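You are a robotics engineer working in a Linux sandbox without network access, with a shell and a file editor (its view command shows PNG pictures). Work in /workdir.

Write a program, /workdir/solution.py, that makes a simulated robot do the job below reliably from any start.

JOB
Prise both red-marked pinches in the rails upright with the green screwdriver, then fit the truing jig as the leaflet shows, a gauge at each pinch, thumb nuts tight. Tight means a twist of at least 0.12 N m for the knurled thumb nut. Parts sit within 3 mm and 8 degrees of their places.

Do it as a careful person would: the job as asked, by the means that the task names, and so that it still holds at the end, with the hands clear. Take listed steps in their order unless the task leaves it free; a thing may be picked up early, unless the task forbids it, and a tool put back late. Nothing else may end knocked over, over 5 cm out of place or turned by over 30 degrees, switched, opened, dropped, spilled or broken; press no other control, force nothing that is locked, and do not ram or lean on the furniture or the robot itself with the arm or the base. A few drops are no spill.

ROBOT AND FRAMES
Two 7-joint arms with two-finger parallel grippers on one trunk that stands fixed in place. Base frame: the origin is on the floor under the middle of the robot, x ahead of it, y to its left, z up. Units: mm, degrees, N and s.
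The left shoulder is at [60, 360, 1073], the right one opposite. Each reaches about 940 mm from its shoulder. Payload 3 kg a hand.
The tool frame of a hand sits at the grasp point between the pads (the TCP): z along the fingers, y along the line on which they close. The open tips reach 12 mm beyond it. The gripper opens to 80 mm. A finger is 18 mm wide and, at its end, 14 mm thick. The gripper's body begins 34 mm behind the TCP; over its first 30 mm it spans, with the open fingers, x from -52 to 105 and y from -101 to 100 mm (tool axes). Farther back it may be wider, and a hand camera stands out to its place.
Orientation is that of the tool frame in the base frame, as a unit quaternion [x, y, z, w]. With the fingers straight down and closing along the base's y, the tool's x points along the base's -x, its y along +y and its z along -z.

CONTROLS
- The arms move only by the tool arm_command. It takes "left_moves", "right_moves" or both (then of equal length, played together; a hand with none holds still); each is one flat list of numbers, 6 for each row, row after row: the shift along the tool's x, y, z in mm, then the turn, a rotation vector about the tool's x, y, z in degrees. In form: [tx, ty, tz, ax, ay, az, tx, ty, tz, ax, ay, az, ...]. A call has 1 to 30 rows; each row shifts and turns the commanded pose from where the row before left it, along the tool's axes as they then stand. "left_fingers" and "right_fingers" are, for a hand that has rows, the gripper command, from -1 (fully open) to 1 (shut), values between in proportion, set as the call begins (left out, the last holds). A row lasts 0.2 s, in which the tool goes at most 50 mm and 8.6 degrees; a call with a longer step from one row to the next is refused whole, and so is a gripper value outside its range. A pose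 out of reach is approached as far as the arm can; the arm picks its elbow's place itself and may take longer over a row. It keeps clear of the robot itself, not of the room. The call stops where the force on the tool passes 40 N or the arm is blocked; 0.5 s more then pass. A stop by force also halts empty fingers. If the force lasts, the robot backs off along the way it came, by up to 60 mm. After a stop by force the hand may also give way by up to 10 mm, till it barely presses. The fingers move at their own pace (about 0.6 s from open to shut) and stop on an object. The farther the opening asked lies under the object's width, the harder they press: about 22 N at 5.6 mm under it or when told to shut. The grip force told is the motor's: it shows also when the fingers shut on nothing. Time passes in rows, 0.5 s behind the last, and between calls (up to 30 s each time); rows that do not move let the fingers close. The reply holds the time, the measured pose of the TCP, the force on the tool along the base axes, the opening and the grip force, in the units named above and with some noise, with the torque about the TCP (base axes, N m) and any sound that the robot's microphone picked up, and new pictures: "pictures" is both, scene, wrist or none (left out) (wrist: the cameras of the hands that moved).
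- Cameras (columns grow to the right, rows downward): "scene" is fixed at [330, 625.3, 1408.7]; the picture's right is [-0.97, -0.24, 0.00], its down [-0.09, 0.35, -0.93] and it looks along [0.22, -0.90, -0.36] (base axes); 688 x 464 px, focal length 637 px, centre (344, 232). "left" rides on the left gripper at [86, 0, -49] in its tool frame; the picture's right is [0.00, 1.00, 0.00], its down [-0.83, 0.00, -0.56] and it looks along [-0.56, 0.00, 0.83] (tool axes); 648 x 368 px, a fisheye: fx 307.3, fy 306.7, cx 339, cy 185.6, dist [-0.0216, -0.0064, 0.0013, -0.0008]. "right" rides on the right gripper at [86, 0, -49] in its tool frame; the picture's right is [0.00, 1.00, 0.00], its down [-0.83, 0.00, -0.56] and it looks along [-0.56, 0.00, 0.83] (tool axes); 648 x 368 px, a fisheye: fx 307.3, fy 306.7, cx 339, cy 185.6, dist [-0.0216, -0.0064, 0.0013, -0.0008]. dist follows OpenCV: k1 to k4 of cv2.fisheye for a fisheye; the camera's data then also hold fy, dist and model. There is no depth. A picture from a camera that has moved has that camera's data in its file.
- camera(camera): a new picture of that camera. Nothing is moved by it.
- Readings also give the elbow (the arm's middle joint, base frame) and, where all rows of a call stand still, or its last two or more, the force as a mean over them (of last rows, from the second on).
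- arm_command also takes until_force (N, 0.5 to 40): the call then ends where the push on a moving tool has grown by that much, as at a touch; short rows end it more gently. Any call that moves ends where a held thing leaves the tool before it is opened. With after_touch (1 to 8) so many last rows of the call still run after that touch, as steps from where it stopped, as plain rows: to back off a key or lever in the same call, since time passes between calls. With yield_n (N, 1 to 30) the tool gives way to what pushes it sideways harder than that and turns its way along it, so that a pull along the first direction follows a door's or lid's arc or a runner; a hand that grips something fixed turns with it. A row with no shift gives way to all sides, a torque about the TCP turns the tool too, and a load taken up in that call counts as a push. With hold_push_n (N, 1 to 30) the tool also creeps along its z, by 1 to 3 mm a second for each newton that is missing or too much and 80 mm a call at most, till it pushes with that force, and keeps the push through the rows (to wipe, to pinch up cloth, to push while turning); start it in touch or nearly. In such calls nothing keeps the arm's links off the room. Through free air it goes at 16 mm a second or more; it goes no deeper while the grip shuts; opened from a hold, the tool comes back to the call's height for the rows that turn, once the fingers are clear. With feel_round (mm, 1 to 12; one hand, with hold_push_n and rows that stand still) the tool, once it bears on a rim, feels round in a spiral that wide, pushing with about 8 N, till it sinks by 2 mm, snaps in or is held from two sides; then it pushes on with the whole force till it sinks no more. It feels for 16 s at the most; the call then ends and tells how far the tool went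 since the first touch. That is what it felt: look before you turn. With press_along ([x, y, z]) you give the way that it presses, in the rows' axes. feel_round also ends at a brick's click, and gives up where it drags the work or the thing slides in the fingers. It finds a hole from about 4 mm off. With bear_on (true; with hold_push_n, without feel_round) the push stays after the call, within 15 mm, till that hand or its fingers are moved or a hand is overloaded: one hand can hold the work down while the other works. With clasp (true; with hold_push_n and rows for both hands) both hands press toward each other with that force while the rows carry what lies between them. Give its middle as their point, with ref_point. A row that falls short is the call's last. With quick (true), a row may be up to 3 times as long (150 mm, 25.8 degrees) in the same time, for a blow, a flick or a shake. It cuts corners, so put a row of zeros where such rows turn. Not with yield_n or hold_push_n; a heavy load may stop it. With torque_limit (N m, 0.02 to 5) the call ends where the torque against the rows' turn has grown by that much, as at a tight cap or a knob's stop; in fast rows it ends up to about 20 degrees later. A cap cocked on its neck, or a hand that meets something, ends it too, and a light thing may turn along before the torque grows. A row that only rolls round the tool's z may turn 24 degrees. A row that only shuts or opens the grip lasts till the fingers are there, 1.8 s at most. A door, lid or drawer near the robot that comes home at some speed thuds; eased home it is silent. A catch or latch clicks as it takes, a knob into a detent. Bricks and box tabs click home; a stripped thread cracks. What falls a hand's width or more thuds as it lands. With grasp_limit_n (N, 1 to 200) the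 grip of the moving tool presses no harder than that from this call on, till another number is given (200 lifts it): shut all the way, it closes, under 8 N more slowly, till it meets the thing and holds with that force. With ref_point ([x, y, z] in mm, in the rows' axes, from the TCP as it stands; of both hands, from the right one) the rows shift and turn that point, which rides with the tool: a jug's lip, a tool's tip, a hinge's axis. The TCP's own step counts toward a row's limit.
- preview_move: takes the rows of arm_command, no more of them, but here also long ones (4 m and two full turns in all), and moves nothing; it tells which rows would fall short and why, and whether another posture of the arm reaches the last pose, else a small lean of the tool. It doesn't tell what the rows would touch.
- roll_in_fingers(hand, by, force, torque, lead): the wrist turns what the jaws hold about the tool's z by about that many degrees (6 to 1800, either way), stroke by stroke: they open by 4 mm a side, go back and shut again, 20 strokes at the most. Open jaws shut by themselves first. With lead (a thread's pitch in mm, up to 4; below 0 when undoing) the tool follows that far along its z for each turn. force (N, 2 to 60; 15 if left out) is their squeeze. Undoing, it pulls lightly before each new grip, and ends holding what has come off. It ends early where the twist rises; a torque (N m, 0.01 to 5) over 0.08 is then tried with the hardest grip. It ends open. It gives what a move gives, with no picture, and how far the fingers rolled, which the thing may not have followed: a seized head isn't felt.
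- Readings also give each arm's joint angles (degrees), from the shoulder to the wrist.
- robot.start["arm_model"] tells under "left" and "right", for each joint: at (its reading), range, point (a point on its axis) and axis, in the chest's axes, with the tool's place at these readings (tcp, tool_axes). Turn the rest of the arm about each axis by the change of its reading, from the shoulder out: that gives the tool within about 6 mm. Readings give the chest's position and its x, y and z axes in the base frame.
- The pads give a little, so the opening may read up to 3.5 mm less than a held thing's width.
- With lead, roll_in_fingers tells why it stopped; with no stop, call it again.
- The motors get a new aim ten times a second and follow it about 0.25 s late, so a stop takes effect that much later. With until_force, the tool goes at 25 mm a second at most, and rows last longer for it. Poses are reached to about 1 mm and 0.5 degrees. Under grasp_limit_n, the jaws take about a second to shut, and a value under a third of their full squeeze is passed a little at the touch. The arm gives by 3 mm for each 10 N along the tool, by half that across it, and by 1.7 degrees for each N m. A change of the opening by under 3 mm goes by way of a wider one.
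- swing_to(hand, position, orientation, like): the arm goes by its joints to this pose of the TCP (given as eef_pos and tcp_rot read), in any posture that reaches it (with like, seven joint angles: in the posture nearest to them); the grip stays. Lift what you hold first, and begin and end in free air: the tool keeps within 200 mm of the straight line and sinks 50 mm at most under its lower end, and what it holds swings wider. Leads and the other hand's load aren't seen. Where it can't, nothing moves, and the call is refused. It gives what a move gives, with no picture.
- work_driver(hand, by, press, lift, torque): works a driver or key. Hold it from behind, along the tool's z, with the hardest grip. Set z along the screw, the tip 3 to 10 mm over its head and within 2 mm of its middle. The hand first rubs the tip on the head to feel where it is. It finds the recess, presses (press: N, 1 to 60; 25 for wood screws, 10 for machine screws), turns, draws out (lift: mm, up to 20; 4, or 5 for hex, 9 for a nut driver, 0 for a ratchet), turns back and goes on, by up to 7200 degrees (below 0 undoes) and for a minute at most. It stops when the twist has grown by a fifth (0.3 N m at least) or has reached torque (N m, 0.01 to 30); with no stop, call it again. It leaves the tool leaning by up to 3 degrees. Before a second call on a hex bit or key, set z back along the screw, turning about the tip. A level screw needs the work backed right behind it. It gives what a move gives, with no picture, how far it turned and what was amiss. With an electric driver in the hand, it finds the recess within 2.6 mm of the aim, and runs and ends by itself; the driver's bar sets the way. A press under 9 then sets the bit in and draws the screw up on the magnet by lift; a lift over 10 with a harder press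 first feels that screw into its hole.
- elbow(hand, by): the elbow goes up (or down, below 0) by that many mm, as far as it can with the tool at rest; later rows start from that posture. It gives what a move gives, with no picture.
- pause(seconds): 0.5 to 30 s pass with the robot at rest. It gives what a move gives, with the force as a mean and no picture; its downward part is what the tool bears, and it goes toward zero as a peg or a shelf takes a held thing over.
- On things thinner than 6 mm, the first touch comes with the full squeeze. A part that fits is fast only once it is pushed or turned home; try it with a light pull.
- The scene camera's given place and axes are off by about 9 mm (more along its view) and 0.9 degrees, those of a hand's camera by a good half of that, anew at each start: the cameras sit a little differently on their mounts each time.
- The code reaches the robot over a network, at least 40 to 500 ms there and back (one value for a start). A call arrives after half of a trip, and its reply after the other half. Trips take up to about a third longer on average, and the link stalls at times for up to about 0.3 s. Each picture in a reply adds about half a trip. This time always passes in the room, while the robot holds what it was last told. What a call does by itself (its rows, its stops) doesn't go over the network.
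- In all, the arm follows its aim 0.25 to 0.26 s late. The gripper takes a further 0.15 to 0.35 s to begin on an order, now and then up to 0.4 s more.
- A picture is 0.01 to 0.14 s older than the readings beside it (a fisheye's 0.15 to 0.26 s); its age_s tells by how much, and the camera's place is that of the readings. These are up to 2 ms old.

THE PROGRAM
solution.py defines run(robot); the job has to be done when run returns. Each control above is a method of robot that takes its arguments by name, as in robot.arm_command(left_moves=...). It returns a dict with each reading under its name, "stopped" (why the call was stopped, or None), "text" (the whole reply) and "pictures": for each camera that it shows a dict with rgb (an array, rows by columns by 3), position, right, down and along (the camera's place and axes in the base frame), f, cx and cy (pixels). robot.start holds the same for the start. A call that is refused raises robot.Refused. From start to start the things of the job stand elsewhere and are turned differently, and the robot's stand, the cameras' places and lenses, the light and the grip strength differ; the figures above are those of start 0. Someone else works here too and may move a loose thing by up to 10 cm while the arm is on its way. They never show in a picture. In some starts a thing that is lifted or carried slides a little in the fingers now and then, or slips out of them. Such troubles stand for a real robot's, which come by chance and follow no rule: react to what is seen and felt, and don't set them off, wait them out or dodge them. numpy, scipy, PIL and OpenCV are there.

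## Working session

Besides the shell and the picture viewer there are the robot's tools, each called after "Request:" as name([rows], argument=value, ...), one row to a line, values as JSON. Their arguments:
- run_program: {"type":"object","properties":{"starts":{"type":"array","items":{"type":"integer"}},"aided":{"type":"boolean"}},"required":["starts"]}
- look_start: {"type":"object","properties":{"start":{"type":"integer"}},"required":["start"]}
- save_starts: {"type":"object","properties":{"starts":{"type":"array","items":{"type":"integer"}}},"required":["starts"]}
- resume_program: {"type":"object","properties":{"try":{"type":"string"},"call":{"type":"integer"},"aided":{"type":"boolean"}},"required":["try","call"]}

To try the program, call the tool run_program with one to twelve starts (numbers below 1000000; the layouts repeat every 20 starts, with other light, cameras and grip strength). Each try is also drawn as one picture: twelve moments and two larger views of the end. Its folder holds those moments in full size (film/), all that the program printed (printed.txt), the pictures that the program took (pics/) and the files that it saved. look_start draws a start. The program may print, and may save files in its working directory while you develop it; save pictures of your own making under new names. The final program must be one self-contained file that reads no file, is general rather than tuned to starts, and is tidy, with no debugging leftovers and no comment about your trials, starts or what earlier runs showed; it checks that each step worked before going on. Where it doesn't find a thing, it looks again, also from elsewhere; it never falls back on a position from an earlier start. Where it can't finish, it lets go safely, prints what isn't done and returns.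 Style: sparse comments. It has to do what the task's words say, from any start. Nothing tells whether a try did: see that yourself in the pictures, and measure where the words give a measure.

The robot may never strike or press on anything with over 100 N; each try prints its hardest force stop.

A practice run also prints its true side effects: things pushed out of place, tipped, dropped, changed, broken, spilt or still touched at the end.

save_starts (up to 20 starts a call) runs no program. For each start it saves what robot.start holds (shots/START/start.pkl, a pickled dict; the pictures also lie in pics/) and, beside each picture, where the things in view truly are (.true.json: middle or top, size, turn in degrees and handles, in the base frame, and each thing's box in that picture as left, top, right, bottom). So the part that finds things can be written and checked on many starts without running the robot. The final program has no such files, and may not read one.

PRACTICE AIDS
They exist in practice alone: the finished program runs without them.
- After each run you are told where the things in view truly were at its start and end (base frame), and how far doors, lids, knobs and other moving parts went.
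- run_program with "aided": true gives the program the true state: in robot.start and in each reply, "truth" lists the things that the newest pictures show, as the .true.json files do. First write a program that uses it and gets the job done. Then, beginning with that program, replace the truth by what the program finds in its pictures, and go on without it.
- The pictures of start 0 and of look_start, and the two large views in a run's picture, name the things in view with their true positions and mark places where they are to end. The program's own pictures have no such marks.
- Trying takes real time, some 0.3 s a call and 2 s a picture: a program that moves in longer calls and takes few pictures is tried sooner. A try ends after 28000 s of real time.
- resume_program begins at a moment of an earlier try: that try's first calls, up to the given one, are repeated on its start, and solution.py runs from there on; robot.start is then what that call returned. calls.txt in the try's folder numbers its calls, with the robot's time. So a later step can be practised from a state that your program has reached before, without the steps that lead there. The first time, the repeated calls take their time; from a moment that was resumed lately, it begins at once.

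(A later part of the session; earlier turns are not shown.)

Request:
run_program(starts=[40,41,42,43,44,45,46,47,48,49], aided=true)

```text
start 40: the program ran to its end; ended at 2175 s after 818 calls; force stops 0; side effects: none; picture: runs/018_start40/film.png
truly, at the start (base frame, mm): groove gauge middle [630.0, -203.0, 979.0], turned -90.0 degrees; groove gauge middle [630.0, -273.0, 979.0], turned -90.0 degrees; spacer middle [507.0, -335.0, 964.0], turned -8.0 degrees; spacer middle [622.0, -327.0, 964.0], turned -18.0 degrees; ball roller middle [564.0, -50.0, 979.0], turned -6.0 degrees; ball roller middle [552.0, -149.0, 973.0], turned -148.0 degrees; spacer middle [624.0, -61.0, 976.0], turned -53.0 degrees; spacer middle [492.0, -183.0, 983.0], turned 177.0 degrees; roller bridge middle [500.0, 1.0, 964.0], turned 147.0 degrees; knurled thumb nut middle [470.0, -234.0, 971.0], turned -50.0 degrees; knurled thumb nut middle [547.0, -338.0, 967.0], turned -14.0 degrees; green flat screwdriver middle [620.0, 225.0, 1070.0], turned 47.0 degrees; near pinched rail middle [588.0, 85.0, 982.0], turned to 18.0 degrees (shut -2.0, open 24.0); jig parts board middle [568.0, -238.0, 972.0], turned -90.0 degrees; jig leaflet middle [785.0, -20.0, 1093.0], turned -90.0 degrees; far pinched rail middle [592.0, -85.0, 982.0], turned to 18.0 degrees (shut -2.0, open 24.0)
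truly, at the end (base frame, mm): groove gauge middle [590.0, 86.0, 990.0], turned -90.0 degrees; groove gauge middle [590.0, -86.0, 990.0], turned -91.0 degrees; spacer middle [613.0, 0.0, 995.0], turned 37.0 degrees; spacer middle [567.0, 0.0, 995.0], turned 28.0 degrees; ball roller middle [567.0, 0.0, 985.0], turned -59.0 degrees; ball roller middle [613.0, 0.0, 985.0], turned 122.0 degrees; roller bridge middle [589.0, 0.0, 1004.0], turned 89.0 degrees; knurled thumb nut middle [470.0, -234.0, 971.0], turned -50.0 degrees; knurled thumb nut middle [567.0, 0.0, 1016.0], turned -39.0 degrees; green flat screwdriver middle [621.0, 226.0, 1071.0], turned -162.0 degrees; vice jaw middle [358.0, 600.0, 970.0], slid to 0.0 (shut 0.0, open 80.0); jig parts board middle [568.0, -238.0, 972.0], turned -90.0 degrees
truly, parts that move: near pinched rail turns from -2 (shut) to 24 (open) degrees: 18 at the start, -0.8 to 18 on the way, -0.8 at the end; far pinched rail turns from -2 (shut) to 24 (open) degrees: 18 at the start, -1.1 to 18 on the way, -1.1 at the end; top tool cabinet drawer slides from 0 (shut) to 375 (open) mm: 0 at the start, 0 to 0 on the way, 0 at the end; vice jaw slides from 0 (shut) to 80 (open) mm: 0 at the start, 0 to 0 on the way, 0 at the end; second tool cabinet drawer slides from 0 (shut) to 375 (open) mm: 0 at the start, 0 to 0 on the way, 0 at the end; vice screw bar turns from 0 (shut) to 200 (open) degrees: 0 at the start, 0 to 0 on the way, 0 at the end
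Not done: a thumb nut could not be fitted

start 41: the program ran to its end; ended at 1415 s after 687 calls; force stops 0; side effects: none; picture: runs/018_start41/film.png
truly, at the start (base frame, mm): groove gauge middle [564.0, -209.0, 979.0], turned -89.0 degrees; groove gauge middle [565.0, -279.0, 979.0], turned -89.0 degrees; spacer middle [459.0, -58.0, 964.0], turned -67.0 degrees; spacer middle [447.0, -7.0, 964.0], turned -162.0 degrees; ball roller middle [402.0, -287.0, 980.0], turned -96.0 degrees; ball roller middle [587.0, -334.0, 970.0], turned 27.0 degrees; spacer middle [461.0, -124.0, 964.0], turned 109.0 degrees; spacer middle [429.0, -335.0, 964.0], turned 109.0 degrees; roller bridge middle [441.0, 111.0, 964.0], turned 169.0 degrees; knurled thumb nut middle [548.0, -155.0, 971.0], turned -171.0 degrees; knurled thumb nut middle [525.0, -280.0, 986.0], turned -89.0 degrees; green flat screwdriver middle [570.0, 225.0, 1070.0], turned 47.0 degrees; near pinched rail middle [538.0, 85.0, 982.0], turned to 18.0 degrees (shut -2.0, open 24.0); jig parts board middle [503.0, -245.0, 972.0], turned -89.0 degrees; jig leaflet middle [734.0, -9.0, 1093.0], turned -91.0 degrees; far pinched rail middle [542.0, -85.0, 982.0], turned to 18.0 degrees (shut -2.0, open 24.0)
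truly, at the end (base frame, mm): groove gauge middle [540.0, 85.0, 990.0], turned -90.0 degrees; groove gauge middle [540.0, -85.0, 990.0], turned -90.0 degrees; ball roller middle [517.0, 0.0, 985.0], turned -60.0 degrees; ball roller middle [563.0, 0.0, 985.0], turned -14.0 degrees; spacer middle [517.0, 0.0, 995.0], turned 112.0 degrees; spacer middle [563.0, 0.0, 995.0], turned 51.0 degrees; roller bridge middle [540.0, 0.0, 1004.0], turned 90.0 degrees; knurled thumb nut middle [517.0, 0.0, 1016.0], turned 106.0 degrees; knurled thumb nut middle [563.0, 0.0, 1016.0], turned -141.0 degrees; green flat screwdriver middle [570.0, 226.0, 1071.0], turned -118.0 degrees; jig parts board middle [502.0, -245.0, 972.0], turned -89.0 degrees; vice jaw middle [308.0, 600.0, 970.0], slid to 0.0 (shut 0.0, open 80.0); vice screw bar middle [233.0, 600.0, 946.0], turned to 0.0 degrees (shut 0.0, open 200.0)
truly, parts that move: near pinched rail turns from -2 (shut) to 24 (open) degrees: 18 at the start, -1 to 18 on the way, -1 at the end; far pinched rail turns from -2 (shut) to 24 (open) degrees: 18 at the start, -1.3 to 18 on the way, -1.3 at the end; top tool cabinet drawer slides from 0 (shut) to 375 (open) mm: 0 at the start, 0 to 0 on the way, 0 at the end; vice jaw slides from 0 (shut) to 80 (open) mm: 0 at the start, 0 to 0 on the way, 0 at the end; vice screw bar turns from 0 (shut) to 200 (open) degrees: 0 at the start, 0 to 0 on the way, 0 at the end; second tool cabinet drawer slides from 0 (shut) to 375 (open) mm: 0 at the start, 0 to 0 on the way, 0 at the end; bottom right small parts cabinet drawer slides from 0 (shut) to 125 (open) mm: 0 at the start, 0 to 0 on the way, 0 at the end; third tool cabinet drawer slides from 0 (shut) to 375 (open) mm: 0 at the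 start, 0 to 0 on the way, 0 at the end

start 42: the program ran to its end; ended at 1991 s after 1041 calls; force stops 0; side effects: none; picture: runs/018_start42/film.png
truly, at the start (base frame, mm): groove gauge middle [617.0, -326.0, 979.0], turned -89.0 degrees; groove gauge middle [690.0, -422.0, 973.0], turned -43.0 degrees; spacer middle [509.0, -164.0, 964.0], turned 108.0 degrees; spacer middle [654.0, -128.0, 964.0], turned 114.0 degrees; ball roller middle [621.0, -30.0, 977.0], turned -61.0 degrees; ball roller middle [502.0, -66.0, 965.0], turned 25.0 degrees; spacer middle [461.0, -226.0, 964.0], turned -110.0 degrees; spacer middle [598.0, -440.0, 964.0], turned -25.0 degrees; roller bridge middle [507.0, 29.0, 964.0], turned -121.0 degrees; knurled thumb nut middle [562.0, -357.0, 986.0], turned 34.0 degrees; knurled thumb nut middle [578.0, -397.0, 986.0], turned -89.0 degrees; green flat screwdriver middle [620.0, 125.0, 1070.0], turned 47.0 degrees; near pinched rail middle [588.0, -15.0, 982.0], turned to 18.0 degrees (shut -2.0, open 24.0); jig parts board middle [556.0, -362.0, 972.0], turned -89.0 degrees; jig leaflet middle [784.0, -132.0, 1093.0], turned -91.0 degrees; far pinched rail middle [592.0, -185.0, 982.0], turned to 18.0 degrees (shut -2.0, open 24.0)
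truly, at the end (base frame, mm): groove gauge middle [590.0, -184.0, 990.0], turned -90.0 degrees; groove gauge middle [590.0, -15.0, 990.0], turned -91.0 degrees; spacer middle [567.0, -100.0, 976.0], turned 93.0 degrees; ball roller middle [613.0, -100.0, 985.0], turned -62.0 degrees; ball roller middle [567.0, -100.0, 985.0], turned 25.0 degrees; spacer middle [567.0, -100.0, 995.0], turned -111.0 degrees; spacer middle [613.0, -100.0, 995.0], turned 35.0 degrees; roller bridge middle [590.0, -101.0, 1004.0], turned -90.0 degrees; knurled thumb nut middle [567.0, -100.0, 1016.0], turned -107.0 degrees; knurled thumb nut middle [613.0, -100.0, 1016.0], turned -148.0 degrees; vice jaw middle [358.0, 500.0, 970.0], slid to 0.0 (shut 0.0, open 80.0); jig parts board middle [555.0, -363.0, 972.0], turned -89.0 degrees; green flat screwdriver middle [621.0, 126.0, 1071.0], turned -124.0 degrees
truly, parts that move: near pinched rail turns from -2 (shut) to 24 (open) degrees: 18 at the start, -1.5 to 18 on the way, -1.5 at the end; far pinched rail turns from -2 (shut) to 24 (open) degrees: 18 at the start, -0.5 to 18 on the way, -0.5 at the end; top tool cabinet drawer slides from 0 (shut) to 375 (open) mm: 0 at the start, 0 to 0 on the way, 0 at the end; vice jaw slides from 0 (shut) to 80 (open) mm: 0 at the start, 0 to 0 on the way, 0 at the end; vice screw bar turns from 0 (shut) to 200 (open) degrees: 0 at the start, 0 to 0 on the way, 0 at the end; second tool cabinet drawer slides from 0 (shut) to 375 (open) mm: 0 at the start, 0 to 0 on the way, 0 at the end; bottom right small parts cabinet drawer slides from 0 (shut) to 125 (open) mm: 0 at the start, 0 to 0 on the way, 0 at the end; third tool cabinet drawer slides from 0 (shut) to 375 (open) mm: 0 at the start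, 0 to 0 on the way, 0 at the end

start 43: the program ran to its end; ended at 795 s after 449 calls; force stops 0; side effects: none; picture: runs/018_start43/film.png
truly, at the start (base frame, mm): groove gauge middle [480.0, -203.0, 979.0], turned -90.0 degrees; groove gauge middle [463.0, -324.0, 973.0], turned -14.0 degrees; spacer middle [315.0, 142.0, 964.0], turned 32.0 degrees; spacer middle [339.0, 23.0, 964.0], turned -169.0 degrees; ball roller middle [375.0, 103.0, 965.0], turned 26.0 degrees; ball roller middle [467.0, 39.0, 979.0], turned -94.0 degrees; spacer middle [514.0, -199.0, 964.0], turned -94.0 degrees; spacer middle [323.0, -314.0, 964.0], turned 146.0 degrees; roller bridge middle [405.0, 244.0, 964.0], turned 5.0 degrees; knurled thumb nut middle [376.0, -144.0, 967.0], turned 117.0 degrees; knurled thumb nut middle [403.0, -319.0, 967.0], turned -150.0 degrees; green flat screwdriver middle [470.0, 225.0, 1070.0], turned 47.0 degrees; jig leaflet middle [635.0, -20.0, 1093.0], turned -90.0 degrees; jig parts board middle [418.0, -238.0, 972.0], turned -90.0 degrees; middle left small parts cabinet drawer middle [921.0, 136.0, 1337.0], slid to 0.0 (shut 0.0, open 125.0); bottom left small parts cabinet drawer middle [921.0, 136.0, 1240.0], slid to 0.0 (shut 0.0, open 125.0)
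truly, at the end (base frame, mm): groove gauge middle [440.0, 84.0, 989.0], turned -90.0 degrees; groove gauge middle [372.0, -15.0, 968.0], turned -66.0 degrees; spacer middle [315.0, 142.0, 964.0], turned 32.0 degrees; spacer middle [341.0, -77.0, 964.0], turned -161.0 degrees; ball roller middle [375.0, 103.0, 965.0], turned 26.0 degrees; ball roller middle [467.0, 39.0, 979.0], turned -94.0 degrees; spacer middle [514.0, -199.0, 964.0], turned -94.0 degrees; spacer middle [323.0, -314.0, 964.0], turned 146.0 degrees; roller bridge middle [405.0, 244.0, 964.0], turned 5.0 degrees; knurled thumb nut middle [376.0, -144.0, 967.0], turned 117.0 degrees; knurled thumb nut middle [403.0, -319.0, 967.0], turned -150.0 degrees; green flat screwdriver middle [470.0, 226.0, 1070.0], turned 37.0 degrees; jig parts board middle [417.0, -238.0, 972.0], turned -90.0 degrees; near pinched rail middle [436.0, 85.0, 982.0], turned to -0.4 degrees (shut -2.0, open 24.0); far pinched rail middle [444.0, -85.0, 982.0], turned to -0.2 degrees (shut -2.0, open 24.0)
truly, parts that move: middle left small parts cabinet drawer slides from 0 (shut) to 125 (open) mm: 0 at the start, 0 to 0 on the way, 0 at the end; bottom left small parts cabinet drawer slides from 0 (shut) to 125 (open) mm: 0 at the start, 0 to 0 on the way, 0 at the end; near pinched rail turns from -2 (shut) to 24 (open) degrees: 18 at the start, -0.4 to 18 on the way, -0.4 at the end; far pinched rail turns from -2 (shut) to 24 (open) degrees: 18 at the start, -0.2 to 18 on the way, -0.2 at the end; top tool cabinet drawer slides from 0 (shut) to 375 (open) mm: 0 at the start, 0 to 0 on the way, 0 at the end; second tool cabinet drawer slides from 0 (shut) to 375 (open) mm: 0 at the start, 0 to 0 on the way, 0 at the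 end; vice jaw slides from 0 (shut) to 80 (open) mm: 0 at the start, 0 to 0 on the way, 0 at the end; vice screw bar turns from 0 (shut) to 200 (open) degrees: 0 at the start, 0 to 0 on the way, 0 at the end
Not done: a gauge could not be fitted

start 44: the program ran to its end; ended at 205 s after 121 calls; force stops 0; side effects: none; picture: runs/018_start44/film.png
truly, at the start (base frame, mm): groove gauge middle [564.0, -209.0, 979.0], turned -89.0 degrees; groove gauge middle [565.0, -279.0, 979.0], turned -89.0 degrees; spacer middle [580.0, -322.0, 964.0], turned 76.0 degrees; spacer middle [667.0, -292.0, 964.0], turned -103.0 degrees; ball roller middle [426.0, 125.0, 965.0], turned -116.0 degrees; ball roller middle [448.0, -14.0, 965.0], turned 51.0 degrees; spacer middle [475.0, -96.0, 964.0], turned -53.0 degrees; spacer middle [415.0, -117.0, 964.0], turned 116.0 degrees; roller bridge middle [463.0, 219.0, 964.0], turned 161.0 degrees; knurled thumb nut middle [566.0, -135.0, 979.0], turned -166.0 degrees; knurled thumb nut middle [525.0, -280.0, 986.0], turned -89.0 degrees; green flat screwdriver middle [570.0, 225.0, 1070.0], turned 47.0 degrees; near pinched rail middle [538.0, 85.0, 982.0], turned to 18.0 degrees (shut -2.0, open 24.0); far pinched rail middle [542.0, -85.0, 982.0], turned to 18.0 degrees (shut -2.0, open 24.0); jig leaflet middle [732.0, -29.0, 1093.0], turned -91.0 degrees; jig parts board middle [503.0, -245.0, 972.0], turned -89.0 degrees
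truly, at the end (base frame, mm): groove gauge middle [564.0, -209.0, 979.0], turned -89.0 degrees; groove gauge middle [565.0, -279.0, 979.0], turned -89.0 degrees; spacer middle [580.0, -322.0, 964.0], turned 76.0 degrees; spacer middle [667.0, -292.0, 964.0], turned -103.0 degrees; ball roller middle [426.0, 125.0, 965.0], turned -116.0 degrees; ball roller middle [448.0, -14.0, 965.0], turned 51.0 degrees; spacer middle [475.0, -96.0, 964.0], turned -53.0 degrees; spacer middle [415.0, -117.0, 964.0], turned 116.0 degrees; roller bridge middle [463.0, 219.0, 964.0], turned 161.0 degrees; knurled thumb nut middle [566.0, -135.0, 979.0], turned -166.0 degrees; knurled thumb nut middle [525.0, -280.0, 986.0], turned -89.0 degrees; green flat screwdriver middle [572.0, 225.0, 1071.0], turned 169.0 degrees; jig parts board middle [503.0, -245.0, 972.0], turned -89.0 degrees; vice jaw middle [308.0, 600.0, 970.0], slid to 0.0 (shut 0.0, open 80.0)
truly, parts that move: near pinched rail turns from -2 (shut) to 24 (open) degrees: 18 at the start, 18 to 18 on the way, 18 at the end; far pinched rail turns from -2 (shut) to 24 (open) degrees: 18 at the start, 18 to 18 on the way, 18 at the end; top tool cabinet drawer slides from 0 (shut) to 375 (open) mm: 0 at the start, 0 to 0 on the way, 0 at the end; bottom left small parts cabinet drawer slides from 0 (shut) to 125 (open) mm: 0 at the start, 0 to 0 on the way, 0 at the end; vice jaw slides from 0 (shut) to 80 (open) mm: 0 at the start, 0 to 0 on the way, 0 at the end; second tool cabinet drawer slides from 0 (shut) to 375 (open) mm: 0 at the start, 0 to 0 on the way, 0 at the end; bottom right small parts cabinet drawer slides from 0 (shut) to 125 (open) mm: 0 at the start, 0 to 0 on the way, 0 at the end
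Not done: the screwdriver could not be carried

start 45: the program ran to its end; ended at 1610 s after 698 calls; force stops 0; side effects: none; picture: runs/018_start45/film.png
truly, at the start (base frame, mm): groove gauge middle [630.0, -203.0, 979.0], turned -90.0 degrees; groove gauge middle [686.0, -328.0, 973.0], turned -111.0 degrees; spacer middle [461.0, -183.0, 964.0], turned 93.0 degrees; spacer middle [671.0, -85.0, 964.0], turned 141.0 degrees; ball roller middle [472.0, -123.0, 965.0], turned 17.0 degrees; ball roller middle [455.0, -319.0, 972.0], turned -164.0 degrees; spacer middle [708.0, -267.0, 964.0], turned 18.0 degrees; spacer middle [544.0, -337.0, 964.0], turned -18.0 degrees; roller bridge middle [519.0, 237.0, 964.0], turned 100.0 degrees; knurled thumb nut middle [570.0, -174.0, 986.0], turned -53.0 degrees; knurled thumb nut middle [590.0, -341.0, 967.0], turned -52.0 degrees; green flat screwdriver middle [620.0, 225.0, 1070.0], turned 47.0 degrees; near pinched rail middle [588.0, 85.0, 982.0], turned to 18.0 degrees (shut -2.0, open 24.0); far pinched rail middle [592.0, -85.0, 982.0], turned to 18.0 degrees (shut -2.0, open 24.0); jig leaflet middle [785.0, -20.0, 1093.0], turned -90.0 degrees; jig parts board middle [568.0, -238.0, 972.0], turned -90.0 degrees
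truly, at the end (base frame, mm): groove gauge middle [590.0, 84.0, 990.0], turned -90.0 degrees; groove gauge middle [590.0, -85.0, 990.0], turned -90.0 degrees; spacer middle [567.0, 0.0, 976.0], turned 141.0 degrees; ball roller middle [567.0, 0.0, 985.0], turned 32.0 degrees; ball roller middle [613.0, 0.0, 985.0], turned -165.0 degrees; spacer middle [567.0, 0.0, 995.0], turned 12.0 degrees; spacer middle [613.0, 0.0, 995.0], turned -70.0 degrees; roller bridge middle [590.0, 0.0, 1004.0], turned 91.0 degrees; knurled thumb nut middle [567.0, 0.0, 1016.0], turned -156.0 degrees; knurled thumb nut middle [613.0, 0.0, 1016.0], turned 170.0 degrees; green flat screwdriver middle [621.0, 225.0, 1070.0], turned 49.0 degrees; vice jaw middle [358.0, 600.0, 970.0], slid to 0.0 (shut 0.0, open 80.0); jig parts board middle [568.0, -238.0, 972.0], turned -90.0 degrees
truly, parts that move: near pinched rail turns from -2 (shut) to 24 (open) degrees: 18 at the start, -1.5 to 18 on the way, -1.5 at the end; far pinched rail turns from -2 (shut) to 24 (open) degrees: 18 at the start, -1.5 to 18 on the way, -1.5 at the end; top tool cabinet drawer slides from 0 (shut) to 375 (open) mm: 0 at the start, 0 to 0 on the way, 0 at the end; vice jaw slides from 0 (shut) to 80 (open) mm: 0 at the start, 0 to 0 on the way, 0 at the end; second tool cabinet drawer slides from 0 (shut) to 375 (open) mm: 0 at the start, 0 to 0 on the way, 0 at the end; vice screw bar turns from 0 (shut) to 200 (open) degrees: 0 at the start, 0 to 0 on the way, 0 at the end; bottom right small parts cabinet drawer slides from 0 (shut) to 125 (open) mm: 0 at the start, 0 to 0 on the way, 0 at the end; third tool cabinet drawer slides from 0 (shut) to 375 (open) mm: 0 at the start, 0 to 0 on the way, 0 at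 the end

start 46: the program ran to its end; ended at 3567 s after 1677 calls; force stops 2, the hardest at 40 N; side effects: none; picture: runs/018_start46/film.png
truly, at the start (base frame, mm): groove gauge middle [480.0, -203.0, 979.0], turned -90.0 degrees; groove gauge middle [591.0, -302.0, 973.0], turned 89.0 degrees; spacer middle [368.0, 156.0, 964.0], turned 143.0 degrees; spacer middle [380.0, -141.0, 964.0], turned 103.0 degrees; ball roller middle [500.0, -100.0, 972.0], turned -109.0 degrees; ball roller middle [499.0, -41.0, 972.0], turned 117.0 degrees; spacer middle [348.0, -342.0, 964.0], turned 159.0 degrees; spacer middle [523.0, -263.0, 964.0], turned 90.0 degrees; roller bridge middle [377.0, 227.0, 964.0], turned -54.0 degrees; knurled thumb nut middle [440.0, -203.0, 986.0], turned -90.0 degrees; knurled thumb nut middle [531.0, -337.0, 967.0], turned 27.0 degrees; green flat screwdriver middle [470.0, 225.0, 1070.0], turned 47.0 degrees; jig parts board middle [418.0, -238.0, 972.0], turned -90.0 degrees; jig leaflet middle [635.0, -20.0, 1093.0], turned -90.0 degrees; near pinched rail middle [438.0, 85.0, 982.0], turned to 18.0 degrees (shut -2.0, open 24.0); far pinched rail middle [442.0, -85.0, 982.0], turned to 18.0 degrees (shut -2.0, open 24.0)
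truly, at the end (base frame, mm): groove gauge middle [440.0, 86.0, 990.0], turned -90.0 degrees; groove gauge middle [440.0, -85.0, 990.0], turned 90.0 degrees; ball roller middle [463.0, 0.0, 985.0], turned -90.0 degrees; ball roller middle [417.0, 0.0, 985.0], turned 73.0 degrees; spacer middle [417.0, 0.0, 995.0], turned 89.0 degrees; roller bridge middle [440.0, 0.0, 1004.0], turned -90.0 degrees; knurled thumb nut middle [417.0, 0.0, 1016.0], turned -110.0 degrees; knurled thumb nut middle [343.0, 41.0, 967.0], turned 6.0 degrees; green flat screwdriver middle [470.0, 226.0, 1070.0], turned 28.0 degrees; jig parts board middle [417.0, -238.0, 972.0], turned -90.0 degrees; near pinched rail middle [436.0, 85.0, 982.0], turned to -1.2 degrees (shut -2.0, open 24.0)
truly, parts that move: near pinched rail turns from -2 (shut) to 24 (open) degrees: 18 at the start, -1.2 to 18 on the way, -1.2 at the end; far pinched rail turns from -2 (shut) to 24 (open) degrees: 18 at the start, -0.8 to 18 on the way, -0.8 at the end; top tool cabinet drawer slides from 0 (shut) to 375 (open) mm: 0 at the start, 0 to 0 on the way, 0 at the end; vice jaw slides from 0 (shut) to 80 (open) mm: 0 at the start, 0 to 0 on the way, 0 at the end; bottom right small parts cabinet drawer slides from 0 (shut) to 125 (open) mm: 0 at the start, 0 to 0 on the way, 0 at the end; second tool cabinet drawer slides from 0 (shut) to 375 (open) mm: 0 at the start, 0 to 0 on the way, 0 at the end; vice screw bar turns from 0 (shut) to 200 (open) degrees: 0 at the start, 0 to 0 on the way, 0 at the end
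Not done: a thumb nut could not be fitted

start 47: the program ran to its end; ended at 1284 s after 612 calls; force stops 0; side effects: none; picture: runs/018_start47/film.png
truly, at the start (base frame, mm): groove gauge middle [562.0, -190.0, 973.0], turned 108.0 degrees; groove gauge middle [515.0, -347.0, 979.0], turned -93.0 degrees; spacer middle [378.0, -76.0, 964.0], turned 31.0 degrees; spacer middle [402.0, -223.0, 964.0], turned 25.0 degrees; ball roller middle [419.0, -26.0, 965.0], turned -163.0 degrees; ball roller middle [612.0, -343.0, 965.0], turned -3.0 degrees; spacer middle [512.0, 35.0, 976.0], turned -48.0 degrees; spacer middle [365.0, -382.0, 964.0], turned -72.0 degrees; roller bridge middle [416.0, 184.0, 964.0], turned 6.0 degrees; knurled thumb nut middle [431.0, -132.0, 971.0], turned -89.0 degrees; knurled thumb nut middle [413.0, -340.0, 986.0], turned -46.0 degrees; green flat screwdriver middle [520.0, 175.0, 1070.0], turned 47.0 degrees; jig parts board middle [454.0, -309.0, 972.0], turned -93.0 degrees; far pinched rail middle [492.0, -135.0, 982.0], turned to 18.0 degrees (shut -2.0, open 24.0); jig leaflet middle [685.0, -70.0, 1093.0], turned -90.0 degrees; near pinched rail middle [488.0, 35.0, 982.0], turned to 18.0 degrees (shut -2.0, open 24.0)
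truly, at the end (base frame, mm): groove gauge middle [490.0, 35.0, 990.0], turned 90.0 degrees; groove gauge middle [490.0, -137.0, 990.0], turned -90.0 degrees; spacer middle [467.0, -50.0, 976.0], turned 76.0 degrees; spacer middle [467.0, -51.0, 995.0], turned 82.0 degrees; ball roller middle [467.0, -50.0, 985.0], turned -177.0 degrees; ball roller middle [513.0, -50.0, 985.0], turned -77.0 degrees; spacer middle [365.0, -382.0, 964.0], turned -72.0 degrees; roller bridge middle [416.0, 184.0, 964.0], turned 6.0 degrees; knurled thumb nut middle [431.0, -132.0, 971.0], turned -89.0 degrees; knurled thumb nut middle [392.0, -47.0, 967.0], turned -45.0 degrees; green flat screwdriver middle [521.0, 176.0, 1071.0], turned -170.0 degrees; jig parts board middle [454.0, -309.0, 972.0], turned -93.0 degrees
truly, parts that move: far pinched rail turns from -2 (shut) to 24 (open) degrees: 18 at the start, -0.7 to 18 on the way, -0.7 at the end; near pinched rail turns from -2 (shut) to 24 (open) degrees: 18 at the start, -1.4 to 18 on the way, -1.4 at the end; bottom left small parts cabinet drawer slides from 0 (shut) to 125 (open) mm: 0 at the start, 0 to 0 on the way, 0 at the end; top tool cabinet drawer slides from 0 (shut) to 375 (open) mm: 0 at the start, 0 to 0 on the way, 0 at the end; second tool cabinet drawer slides from 0 (shut) to 375 (open) mm: 0 at the start, 0 to 0 on the way, 0 at the end; vice jaw slides from 0 (shut) to 80 (open) mm: 0 at the start, 0 to 0 on the way, 0 at the end; vice screw bar turns from 0 (shut) to 200 (open) degrees: 0 at the start, 0 to 0 on the way, 0 at the end; bottom right small parts cabinet drawer slides from 0 (shut) to 125 (open) mm: 0 at the start, 0 to 0 on the way, 0 at the end
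Not done: a spacer could not be fitted

start 48: the program ran to its end; ended at 1594 s after 688 calls; force stops 0; side effects: none; picture: runs/018_start48/film.png
truly, at the start (base frame, mm): groove gauge middle [616.0, -216.0, 973.0], turned 95.0 degrees; groove gauge middle [580.0, -273.0, 979.0], turned -90.0 degrees; spacer middle [408.0, -106.0, 964.0], turned 61.0 degrees; spacer middle [509.0, 13.0, 976.0], turned -80.0 degrees; ball roller middle [458.0, 41.0, 965.0], turned -56.0 degrees; ball roller middle [603.0, -143.0, 965.0], turned 172.0 degrees; spacer middle [566.0, -26.0, 976.0], turned -114.0 degrees; spacer middle [645.0, -280.0, 964.0], turned 27.0 degrees; roller bridge middle [424.0, 205.0, 964.0], turned -31.0 degrees; knurled thumb nut middle [521.0, -119.0, 981.0], turned 85.0 degrees; knurled thumb nut middle [502.0, -297.0, 986.0], turned 176.0 degrees; green flat screwdriver middle [570.0, 225.0, 1070.0], turned 47.0 degrees; near pinched rail middle [538.0, 85.0, 982.0], turned to 18.0 degrees (shut -2.0, open 24.0); jig parts board middle [518.0, -238.0, 972.0], turned -90.0 degrees; jig leaflet middle [735.0, -20.0, 1093.0], turned -90.0 degrees; far pinched rail middle [542.0, -85.0, 982.0], turned to 18.0 degrees (shut -2.0, open 24.0)
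truly, at the end (base frame, mm): groove gauge middle [540.0, 85.0, 990.0], turned 90.0 degrees; groove gauge middle [540.0, -85.0, 989.0], turned -90.0 degrees; spacer middle [517.0, 0.0, 995.0], turned 62.0 degrees; ball roller middle [517.0, 0.0, 985.0], turned -56.0 degrees; ball roller middle [563.0, 0.0, 985.0], turned 157.0 degrees; spacer middle [517.0, 0.0, 976.0], turned 156.0 degrees; spacer middle [563.0, 0.0, 995.0], turned -2.0 degrees; roller bridge middle [540.0, 0.0, 1004.0], turned -90.0 degrees; knurled thumb nut middle [517.0, 0.0, 1016.0], turned 84.0 degrees; knurled thumb nut middle [563.0, 0.0, 1016.0], turned 127.0 degrees; green flat screwdriver middle [570.0, 225.0, 1070.0], turned 30.0 degrees; jig parts board middle [517.0, -238.0, 972.0], turned -90.0 degrees
truly, parts that move: near pinched rail turns from -2 (shut) to 24 (open) degrees: 18 at the start, -0.7 to 18 on the way, -0.7 at the end; far pinched rail turns from -2 (shut) to 24 (open) degrees: 18 at the start, -0.2 to 18 on the way, -0.2 at the end; top tool cabinet drawer slides from 0 (shut) to 375 (open) mm: 0 at the start, 0 to 0 on the way, 0 at the end; vice jaw slides from 0 (shut) to 80 (open) mm: 0 at the start, 0 to 0 on the way, 0 at the end; bottom right small parts cabinet drawer slides from 0 (shut) to 125 (open) mm: 0 at the start, 0 to 0 on the way, 0 at the end; vice screw bar turns from 0 (shut) to 200 (open) degrees: 0 at the start, 0 to 0 on the way, 0 at the end; second tool cabinet drawer slides from 0 (shut) to 375 (open) mm: 0 at the start, 0 to 0 on the way, 0 at the end; third tool cabinet drawer slides from 0 (shut) to 375 (open) mm: 0 at the start, 0 to 0 on the way, 0 at the end

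start 49: the program ran to its end; ended at 1201 s after 568 calls; force stops 0; side effects: none; picture: runs/018_start49/film.png
truly, at the start (base frame, mm): groove gauge middle [580.0, -203.0, 979.0], turned -90.0 degrees; groove gauge middle [735.0, -276.0, 973.0], turned -166.0 degrees; spacer middle [603.0, -156.0, 964.0], turned -164.0 degrees; spacer middle [510.0, 46.0, 976.0], turned 84.0 degrees; ball roller middle [423.0, 52.0, 965.0], turned 61.0 degrees; ball roller middle [430.0, -93.0, 965.0], turned -87.0 degrees; spacer middle [417.0, -157.0, 964.0], turned -126.0 degrees; spacer middle [613.0, -76.0, 964.0], turned -24.0 degrees; roller bridge middle [459.0, 104.0, 964.0], turned 105.0 degrees; knurled thumb nut middle [517.0, -157.0, 967.0], turned 31.0 degrees; knurled thumb nut middle [554.0, -326.0, 967.0], turned 97.0 degrees; green flat screwdriver middle [570.0, 225.0, 1070.0], turned 47.0 degrees; near pinched rail middle [538.0, 85.0, 982.0], turned to 18.0 degrees (shut -2.0, open 24.0); jig parts board middle [518.0, -238.0, 972.0], turned -90.0 degrees; jig leaflet middle [735.0, -20.0, 1093.0], turned -90.0 degrees
truly, at the end (base frame, mm): groove gauge middle [540.0, 84.0, 990.0], turned -90.0 degrees; groove gauge middle [540.0, -85.0, 990.0], turned 90.0 degrees; spacer middle [603.0, -156.0, 964.0], turned -164.0 degrees; ball roller middle [563.0, 0.0, 985.0], turned 93.0 degrees; ball roller middle [517.0, 0.0, 985.0], turned -86.0 degrees; spacer middle [417.0, -157.0, 964.0], turned -126.0 degrees; roller bridge middle [459.0, 104.0, 964.0], turned 105.0 degrees; knurled thumb nut middle [517.0, -157.0, 967.0], turned 31.0 degrees; knurled thumb nut middle [554.0, -326.0, 967.0], turned 97.0 degrees; green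 flat screwdriver middle [571.0, 226.0, 1070.0], turned -146.0 degrees; vice jaw middle [308.0, 600.0, 970.0], slid to 0.0 (shut 0.0, open 80.0); jig parts board middle [518.0, -238.0, 972.0], turned -90.0 degrees
truly, parts that move: near pinched rail turns from -2 (shut) to 24 (open) degrees: 18 at the start, -0.9 to 18 on the way, -0.9 at the end; far pinched rail turns from -2 (shut) to 24 (open) degrees: 18 at the start, -1 to 18 on the way, -1 at the end; top tool cabinet drawer slides from 0 (shut) to 375 (open) mm: 0 at the start, 0 to 0 on the way, 0 at the end; vice jaw slides from 0 (shut) to 80 (open) mm: 0 at the start, 0 to 0 on the way, 0 at the end; bottom left small parts cabinet drawer slides from 0 (shut) to 125 (open) mm: 0 at the start, 0 to 0 on the way, 0 at the end; second tool cabinet drawer slides from 0 (shut) to 375 (open) mm: 0 at the start, 0 to 0 on the way, 0 at the end; bottom right small parts cabinet drawer slides from 0 (shut) to 125 (open) mm: 0 at the start, 0 to 0 on the way, 0 at the end; vice screw bar turns from 0 (shut) to 200 (open) degrees: 0 at the start, 0 to 0 on the way, 0 at the end
Not done: a spacer could not be fitted
```

```bash
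cd /workdir; for s in 40 41 42 43 44 45 46 47 48 49; do f=runs/018_start$s/log.txt; echo "$s $(tail -1 $f) noroute $(grep -c 'no route' $f) elbow $(grep -c ' elbow' $f) bang $(grep -c '!!' $f) search $(grep -c ' search' $f) load* $(grep -c 'load\*' $f) $(grep ' parts ' $f)"; done; mkdir -p data/r018; for s in 40 41 42 43 44 45 46 47 48 49; do mkdir -p data/r018/$s; cp runs/018_start$s/*.pkl runs/018_start$s/log.txt data/r018/$s/; done; tail -8 runs/018_start44/log.txt | cut -c1-200; grep -h " pinch" runs/018*/log.txt | cut -c5-100
```

```text
40 2174 end: real 3109 s, cpu 850 s, 185 pictures noroute 0 elbow 6 bang 0 search 1 load* 0  132 parts 11 shots 30
41 1415 end: real 1960 s, cpu 106 s, 129 pictures noroute 5 elbow 9 bang 1 search 1 load* 0  123 parts 11 shots 30
42 1991 end: real 2576 s, cpu 254 s, 245 pictures noroute 2 elbow 21 bang 1 search 6 load* 0  132 parts 9 shots 30
43  794 end: real 1242 s, cpu 172 s, 97 pictures noroute 0 elbow 14 bang 1 search 1 load* 0  138 parts 10 shots 30
44  204 end: real 283 s, cpu 32 s, 33 pictures noroute 0 elbow 5 bang 1 search 0 load* 0  150 parts 10 shots 30
45 1609 end: real 2072 s, cpu 104 s, 129 pictures noroute 0 elbow 5 bang 0 search 0 load* 2  145 parts 11 shots 30
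46 3566 end: real 4563 s, cpu 233 s, 238 pictures noroute 33 elbow 30 bang 4 search 0 load* 28  152 parts 11 shots 30
47 1284 end: real 2100 s, cpu 498 s, 129 pictures noroute 0 elbow 10 bang 0 search 0 load* 0  113 parts 10 shots 30
48 1593 end: real 2064 s, cpu 161 s, 129 pictures noroute 4 elbow 9 bang 0 search 0 load* 1  122 parts 11 shots 30
49 1200 end: real 1904 s, cpu 462 s, 121 pictures noroute 5 elbow 9 bang 0 search 1 load* 1  113 parts 11 shots 30
 150     gauge [  24.2 -209.3   14. ] 0 0.37 TRUE[-0.1  0.1 -0.5] t0 
 150     spacer [-65.1 -95.8  -8. ] 0 0.5 TRUE[ 0.2 -0.3 -0. ] t0 
 150     spacer [ 126.8 -291.8   -8. ] 0 0.64 TRUE[ 0.3 -0.4 -0. ] t0 
 150     spacer [-125.3 -116.8   -8. ] 0 0.56 TRUE[ 0.4 -0.3 -0. ] t0 
 173 driver grip 40
 176 elbow left [-115.4  414.9 1343. ] [-113.1  412.1 1343. ] None
 194 !! left stopped in row 17 (left hand): the held thing left the tool; the commanded pose is now the measured one [ 569.1  225.3 1269.1]
 204 end: real 283 s, cpu 32 s, 33 pictures
 pinch 1 3.8 112 [  6.   84.3 147.9] {'near': -0.8, 'far ': 18.0}
 pinch -1 3.3 82 [ -1.3 -80.2 147.4] {'far ': -1.1, 'near': -0.8}
 pinch 1 3.7 109 [ -2.5  86.8 150.8] {'near': -1.0, 'far ': 18.0}
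 pinch -1 3.6 84 [ -0.5 -88.4 151.1] {'far ': -1.3}
 pinch 1 3.3 128 [ -6.3  80.7 149.8] {'near': -1.5, 'far ': 18.0}
 pinch -1 3.2 112 [  5.8 -89.  149.9] {'far ': -0.5, 'near': -1.5}
 pinch 1 3.1 95 [ -1.9  87.7 154. ] {'near': -0.4, 'far ': 18.0}
 pinch -1 3.5 102 [ -4.4 -79.8 150.2] {'far ': -0.2, 'near': -0.4}
 pinch 1 4.2 123 [ -4.5  82.3 143.2] {'near': -1.5, 'far ': 18.0}
 pinch -1 3.9 126 [  2.2 -84.7 144.4] {'far ': -1.5, 'near': -1.5}
 pinch 1 3.1 94 [ -0.9  84.3 143.5] {'near': -1.2, 'far ': 18.0}
 pinch -1 3.6 101 [  0.6 -88.6 146.4] {'far ': -0.8, 'near': -1.2}
 pinch 1 3.6 86 [-37.5  87.1 156.6] {'near': -1.4, 'far ': 18.0}
 pinch -1 3.0 82 [ -0.7 -85.  159.9] {'far ': -0.7, 'near': -1.4}
 pinch 1 3.8 114 [  2.5  86.3 156.2] {'near': -0.7, 'far ': 18.0}
 pinch -1 4.6 93 [  0.4 -86.1 155.1] {'far ': -0.2}
 pinch 1 4.0 125 [ -3.3  82.7 139.6] {'near': -0.9, 'far ': 18.0}
 pinch -1 3.9 114 [  2.8 -83.2 138.4] {'far ': -1.0, 'near': -0.9}
```

```bash
cd /workdir; tail -32 runs/018_start49/log.txt | cut -c1-150 | grep -v "no route" | head -24; echo; tail -60 runs/018_start47/log.txt | cut -c1-150| head -16
```

```text
 759   down 9.0 of 39.0 [-0.1  0.2]
 765   feel 0.1 [-0.6  0.3]
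 773   sits roller 0.39 [-0.1  1.   0.1] 0.7 TRUE[-0.2 -1.  -0.7] t0
 807 inspect spacer right [  63.2 -155.7   -8. ] 0 0.61 TRUE[-0.2 -0.3 -0.1] t180
 807   no grasp
 833 inspect spacer right [  63.1 -155.7   -8. ] 0 0.56 TRUE[-0.1 -0.3 -0.1] t180
 833   no grasp
 860 inspect spacer right [  63.1 -155.9   -7.3] 2 0.57 TRUE[-0.1 -0.1 -0.8] t180
 860   no grasp
 888 inspect spacer right [  63.  -156.    -7.2] 4 0.54 TRUE[ 0.  -0.  -0.9] t180
 888   no grasp
 920 inspect spacer right [  63.1 -155.8   -8. ] 0 0.5 TRUE[-0.2 -0.2 -0.1] t180
 920   no grasp
 953 inspect spacer right [  62.8 -155.7   -8. ] 0 0.52 TRUE[ 0.2 -0.3 -0.1] t180
 953   no grasp
 979 inspect spacer right [  62.9 -155.7   -8. ] 0 0.53 TRUE[ 0.  -0.3 -0.1] t180
 979   no grasp
1007 inspect spacer right [  63.1 -155.7   -7.2] 3 0.56 TRUE[-0.1 -0.3 -0.9] t180
1007   no grasp
1038 inspect spacer right [  63.2 -155.8   -7.6] 4 0.56 TRUE[-0.2 -0.2 -0.5] t180
1038   no grasp
1069 inspect spacer right [  63.1 -155.9   -8. ] 0 0.47 TRUE[-0.1 -0.1 -0.1] t180
1069   no grasp
1097 inspect spacer right [  63.2 -155.9   -8. ] 0 0.53 TRUE[-0.2 -0.1 -0.1] t180

 711 inspect roller right [-71.   24.5  -6.5] 0 0.6 TRUE[-0.1 -0.1 -0.7] t0
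 711   grasp right 2.9 [  0.   0.   0. 195.] [0.  0.  8.7] 47.0 True
 723   hover 0.56 [ 0.2 -0.   0. ]
 733   picked 1.0 False 34.2 [ 1.1 -0.   9.6]
 736   load 0.36 [0.3 0.  0. ] TRUE[-0.  -0.2 -0.7] t0
 740   down 18.7 of 39.0 [0.3 0.5]
 747   feel -0.5 [ 0.2 -0.1]
 756   sits roller 0.43 [-0.4  0.1 -0.6] 0.9 TRUE[ 0.3 -0.7 -0.1] t0
 756 elbow right [  -4.2 -341.  1392.8] [  24.8 -362.2 1395.4] None
 765 inspect roller right [ 121.4 -292.9   -6.5] 0 0.63 TRUE[ 0.4  0.3 -0.7] t0
 765   grasp right 1.2 [ 0.  0.  0. 75.] [0.  0.  8.7] 47.0 True
 773   hover 0.64 [0.1 0.2 0. ]
 780   picked 0.5 False 33.4 [-0.4 -0.   8.5]
 785   load 0.42 [1.3 0.  0. ] TRUE[ 1.2 -0.4  0.1] t0
 795   down -0.4 of 39.0 [-0.6  0.3]
 804   sits roller 0.4 [-0.1  0.4  0.2] 0.6 TRUE[-0.   0.  -0.9] t0
```

```bash
cd /workdir; echo 43; grep -A45 "sits gauge" runs/018_start43/log.txt | grep -v elbow | cut -c1-135 | head -32; echo 46;  grep -v "elbow" runs/018_start46/log.txt | grep -A50 "sits bridge" | cut -c1-140 | head -48; echo 40; tail -4 runs/018_start40/log.txt | cut -c1-130;  echo 47; tail -4 runs/018_start47/log.txt | cut -c1-130
```

```text
43
 405   sits gauge 0.68 [-1.5 -0.1 -0.1] 1.6 TRUE[-0.1  0.8 -0.8] t0
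 415 inspect gauge right [  22.9 -323.9    8. ] 0 0.42 TRUE[ 0.6 -0.  -0.4] t0
 415   grasp right 6.4 [-9.7  2.5  0.  75.6] [-4.  -0.   5.9] 52.0 False
 421   hover 0.53 [0.3 0.  0. ]
 431   picked -0.8 False 39.5 [-3.5  0.   5.2]
 439   set down [-97.9 -31.7   8.8] 10 0 [-0.3  0.4  0.8]
 456 inspect gauge right [-98.1 -31.5   8. ] 0 0.41 TRUE[ 0.2 -0.5 -0.4] t0
 456   grasp right 4.2 [  0.    0.    0.  135.3] [0.  0.  8.2] 28.0 True
 469   hover 0.45 [0.2 0.1 0. ]
 482   picked -0.7 False 15.8 [-0.8  0.   7.6]
 485 !! right stopped in row 8 (right hand): the held thing left the tool; the commanded pose is now the measured one [ 438.6  -84.3 10
 485   lost it
 494 search gauge 0 3 [(array([-62.3, -12.7,  -4. ]), 0.2)] 
 511 inspect gauge right [-63.1 -12.7  -4. ] 90 0.25 TRUE[1.2 0.4 0.1] t90
 511   no grasp
 536 inspect spacer left [-100.9   23.6   -8. ] 0 0.54 TRUE[ 0.  -0.6  0.1] t0
 536   grasp left 4.7 [  0.   0.   0. -15.] [0.  0.  9.5] 32.0 False
 543   hover 0.56 [0.1 0.1 0. ]
 553   picked 0.1 False 19.2 [-1.   0.  10.3]
 558   set down [-98.7  52.4  -8.2] 0 1 [-1.2  0.4 -0.2]
 583 inspect gauge right [-63.1 -12.6  -4. ] 90 0.27 TRUE[1.2 0.3 0.1] t90
 583   no grasp
 600 inspect spacer right [-98.8  56.8  -8. ] 0 0.62 TRUE[0.9 0.2 0.1] t0
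 600   grasp right 4.5 [  0.   0.   0. 165.] [0.  0.  9.5] 32.0 False
 606   hover 0.66 [0.2 0.5 0. ]
 615   picked 0.4 False 18.0 [-1.6  0.  10.2]
 621   set down [-99.8 -81.6  -7.7] 0 0 [-2.2 -1.5  0.3]
 638 inspect gauge right [-62.9 -12.9  -4. ] 90 0.29 TRUE[1.  0.6 0.1] t90
 638   no grasp
 655 inspect gauge right [-63.1 -12.7  -4. ] 90 0.26 TRUE[1.1 0.4 0.1] t90
 655   no grasp
 671 inspect gauge right [-63.  -12.9  -4. ] 90 0.28 TRUE[1.  0.6 0.1] t90
46
1172   sits bridge 0.45 [-0.4 -0.2  1.2] 4.1 TRUE[ 0.3  0.3 -0.7] t3
1179 inspect thumb nut right [   0.  -202.5   14.5] 0 0.45 TRUE[ 0.1 -0.3 -0.5] t0
1179   grasp right 0.6 [0. 0. 0. 0.] [0.  0.  6.7] 34.0 True
1184   hover 0.48 [ 0.3 -0.2  0. ]
1195   picked -0.5 False 21.3 [ 0.8 -0.   6.3]
1198   load 0.24 [ 1.4 -0.   0. ] TRUE[-0.   0.  -0.1] t1
1203   down 8.3 of 11.0 [0.3 0. ]
1203   roll [ 416.7    0.4 1027.1] None 950.0
1203   roll [ 417.     0.  1023.8] None 900.0
1203   roll [ 414.9    0.9 1023.6] None 900.0
1203   roll [ 417.3   -0.5 1023. ] None 720.0
1203   roll [ 417.     0.  1022.1] None 900.0
1203   roll [ 417.     0.  1021.9] None 720.0
1591   sits thumb nut 0.4 [0.2 0.1 0.9] 1.4 TRUE[-0.2  0.1 -0.5] t0
1597 inspect thumb nut right [-22.7   0.3  44.5] 1 0.42 TRUE[-0.4 -0.2 -0.5] t0
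1597   grasp right 1.0 [ -1.2   0.3   0.  -16.4] [-0.   0.   7.6] 34.0 True
1603   hover 0.39 [ 0. -0.  0.]
1614 !! right stopped in row 5 (right hand): the held thing left the tool; the commanded pose is now the measured one [ 416.3   -1.  1049.2]
1614   picked 0.0 False 0.0 [0.6 0.  7.7]
1614   lost it
1624 inspect thumb nut right [  90.7 -335.9   -4.5] 0 0.42 TRUE[ 0.4 -0.9 -0.5] t0
1624   grasp right 0.7 [ 0.  0.  0. 90.] [0.  0.  6.7] 34.0 True
1630   hover 0.48 [-0.   0.4  0. ]
1642   picked 0.3 False 21.4 [ 1.2 -0.   6.8]
1648   load 0.18 [ 0.9 -0.  -0. ] TRUE[-0.8 -0.7 -0.1] t1
1657   down 15.1 of 11.0 [-0.3 -0.3]
1674   feel 13.7 [ 0.8 -2.4]
1678   load 0.27 [ 5.3 -0.  -0. ] TRUE[-0.1 -0.1  2.2] t0
1695   load* 3 0.17 [0.3 0.1 2.6] 1.7 TRUE[-0.4 -0.3 -0.5] t0 
1704   down 16.2 of 11.0 [-0.9 -1.2]
1722   feel 16.3 [-0.5  1.1]
1726   load -0.06 [-4.5 -0.  -0.1] TRUE[-0.3 -0.4 -2.3] t1
1743   load* 3 0.08 [-0.  -0.1 -2.3] 1.4 TRUE[-0.3 -0.3 -0. ] t1 
1752   down 14.2 of 11.0 [-0.6  0.3]
1769   feel 14.1 [-0.4 -0.3]
1778   set down [-98.9   4.4  -4.3] 3 0 [-1.3  0.2  0.2]
1793 inspect thumb nut right [-100.1    4.8   -4.5] 0 0.45 TRUE[ 0.1 -0.7 -0.5] t0
1793   grasp right 1.3 [ 0.  0.  0. 15.] [0.  0.  6.7] 34.0 True
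1802   hover 0.5 [0.2 0.1 0. ]
1813   picked -0.9 False 21.4 [ 0.3 -0.   5.8]
1816   load 0.25 [ 1.1 -0.  -0. ] TRUE[ 0.   0.2 -0.2] t0
1825   down 14.4 of 11.0 [-0.1  1.5]
1842   feel 14.6 [1.8 0.1]
1846   load 0.3 [ 3.4 -0.  -0. ] TRUE[ 0.2 -0.4  1.6] t0
1863   load* 3 0.13 [ 0.4 -0.2  1.8] 0.3 TRUE[-0.2 -0.3 -0.3] t0 
1872   down 16.4 of 11.0 [0.3 0.3]
1889   feel 16.5 [-0.8  3.3]
1894   load 0.1 [ 0.3  0.  -0. ] TRUE[-0.3 -0.2 -0.3] t0
40
2116   no grasp
2154 inspect thumb nut right [-120.1 -233.5    0.6] 84 0.17 TRUE[-0.2 -0.5 -1.7] t90
2154   no grasp
2174 end: real 3109 s, cpu 850 s, 185 pictures
47
1239   no grasp
1270 inspect spacer right [-124.9 -330.9   -8. ] 0 0.51 TRUE[-0.4 -0.7 -0.2] t0
1270   no grasp
1284 end: real 2100 s, cpu 498 s, 129 pictures
```

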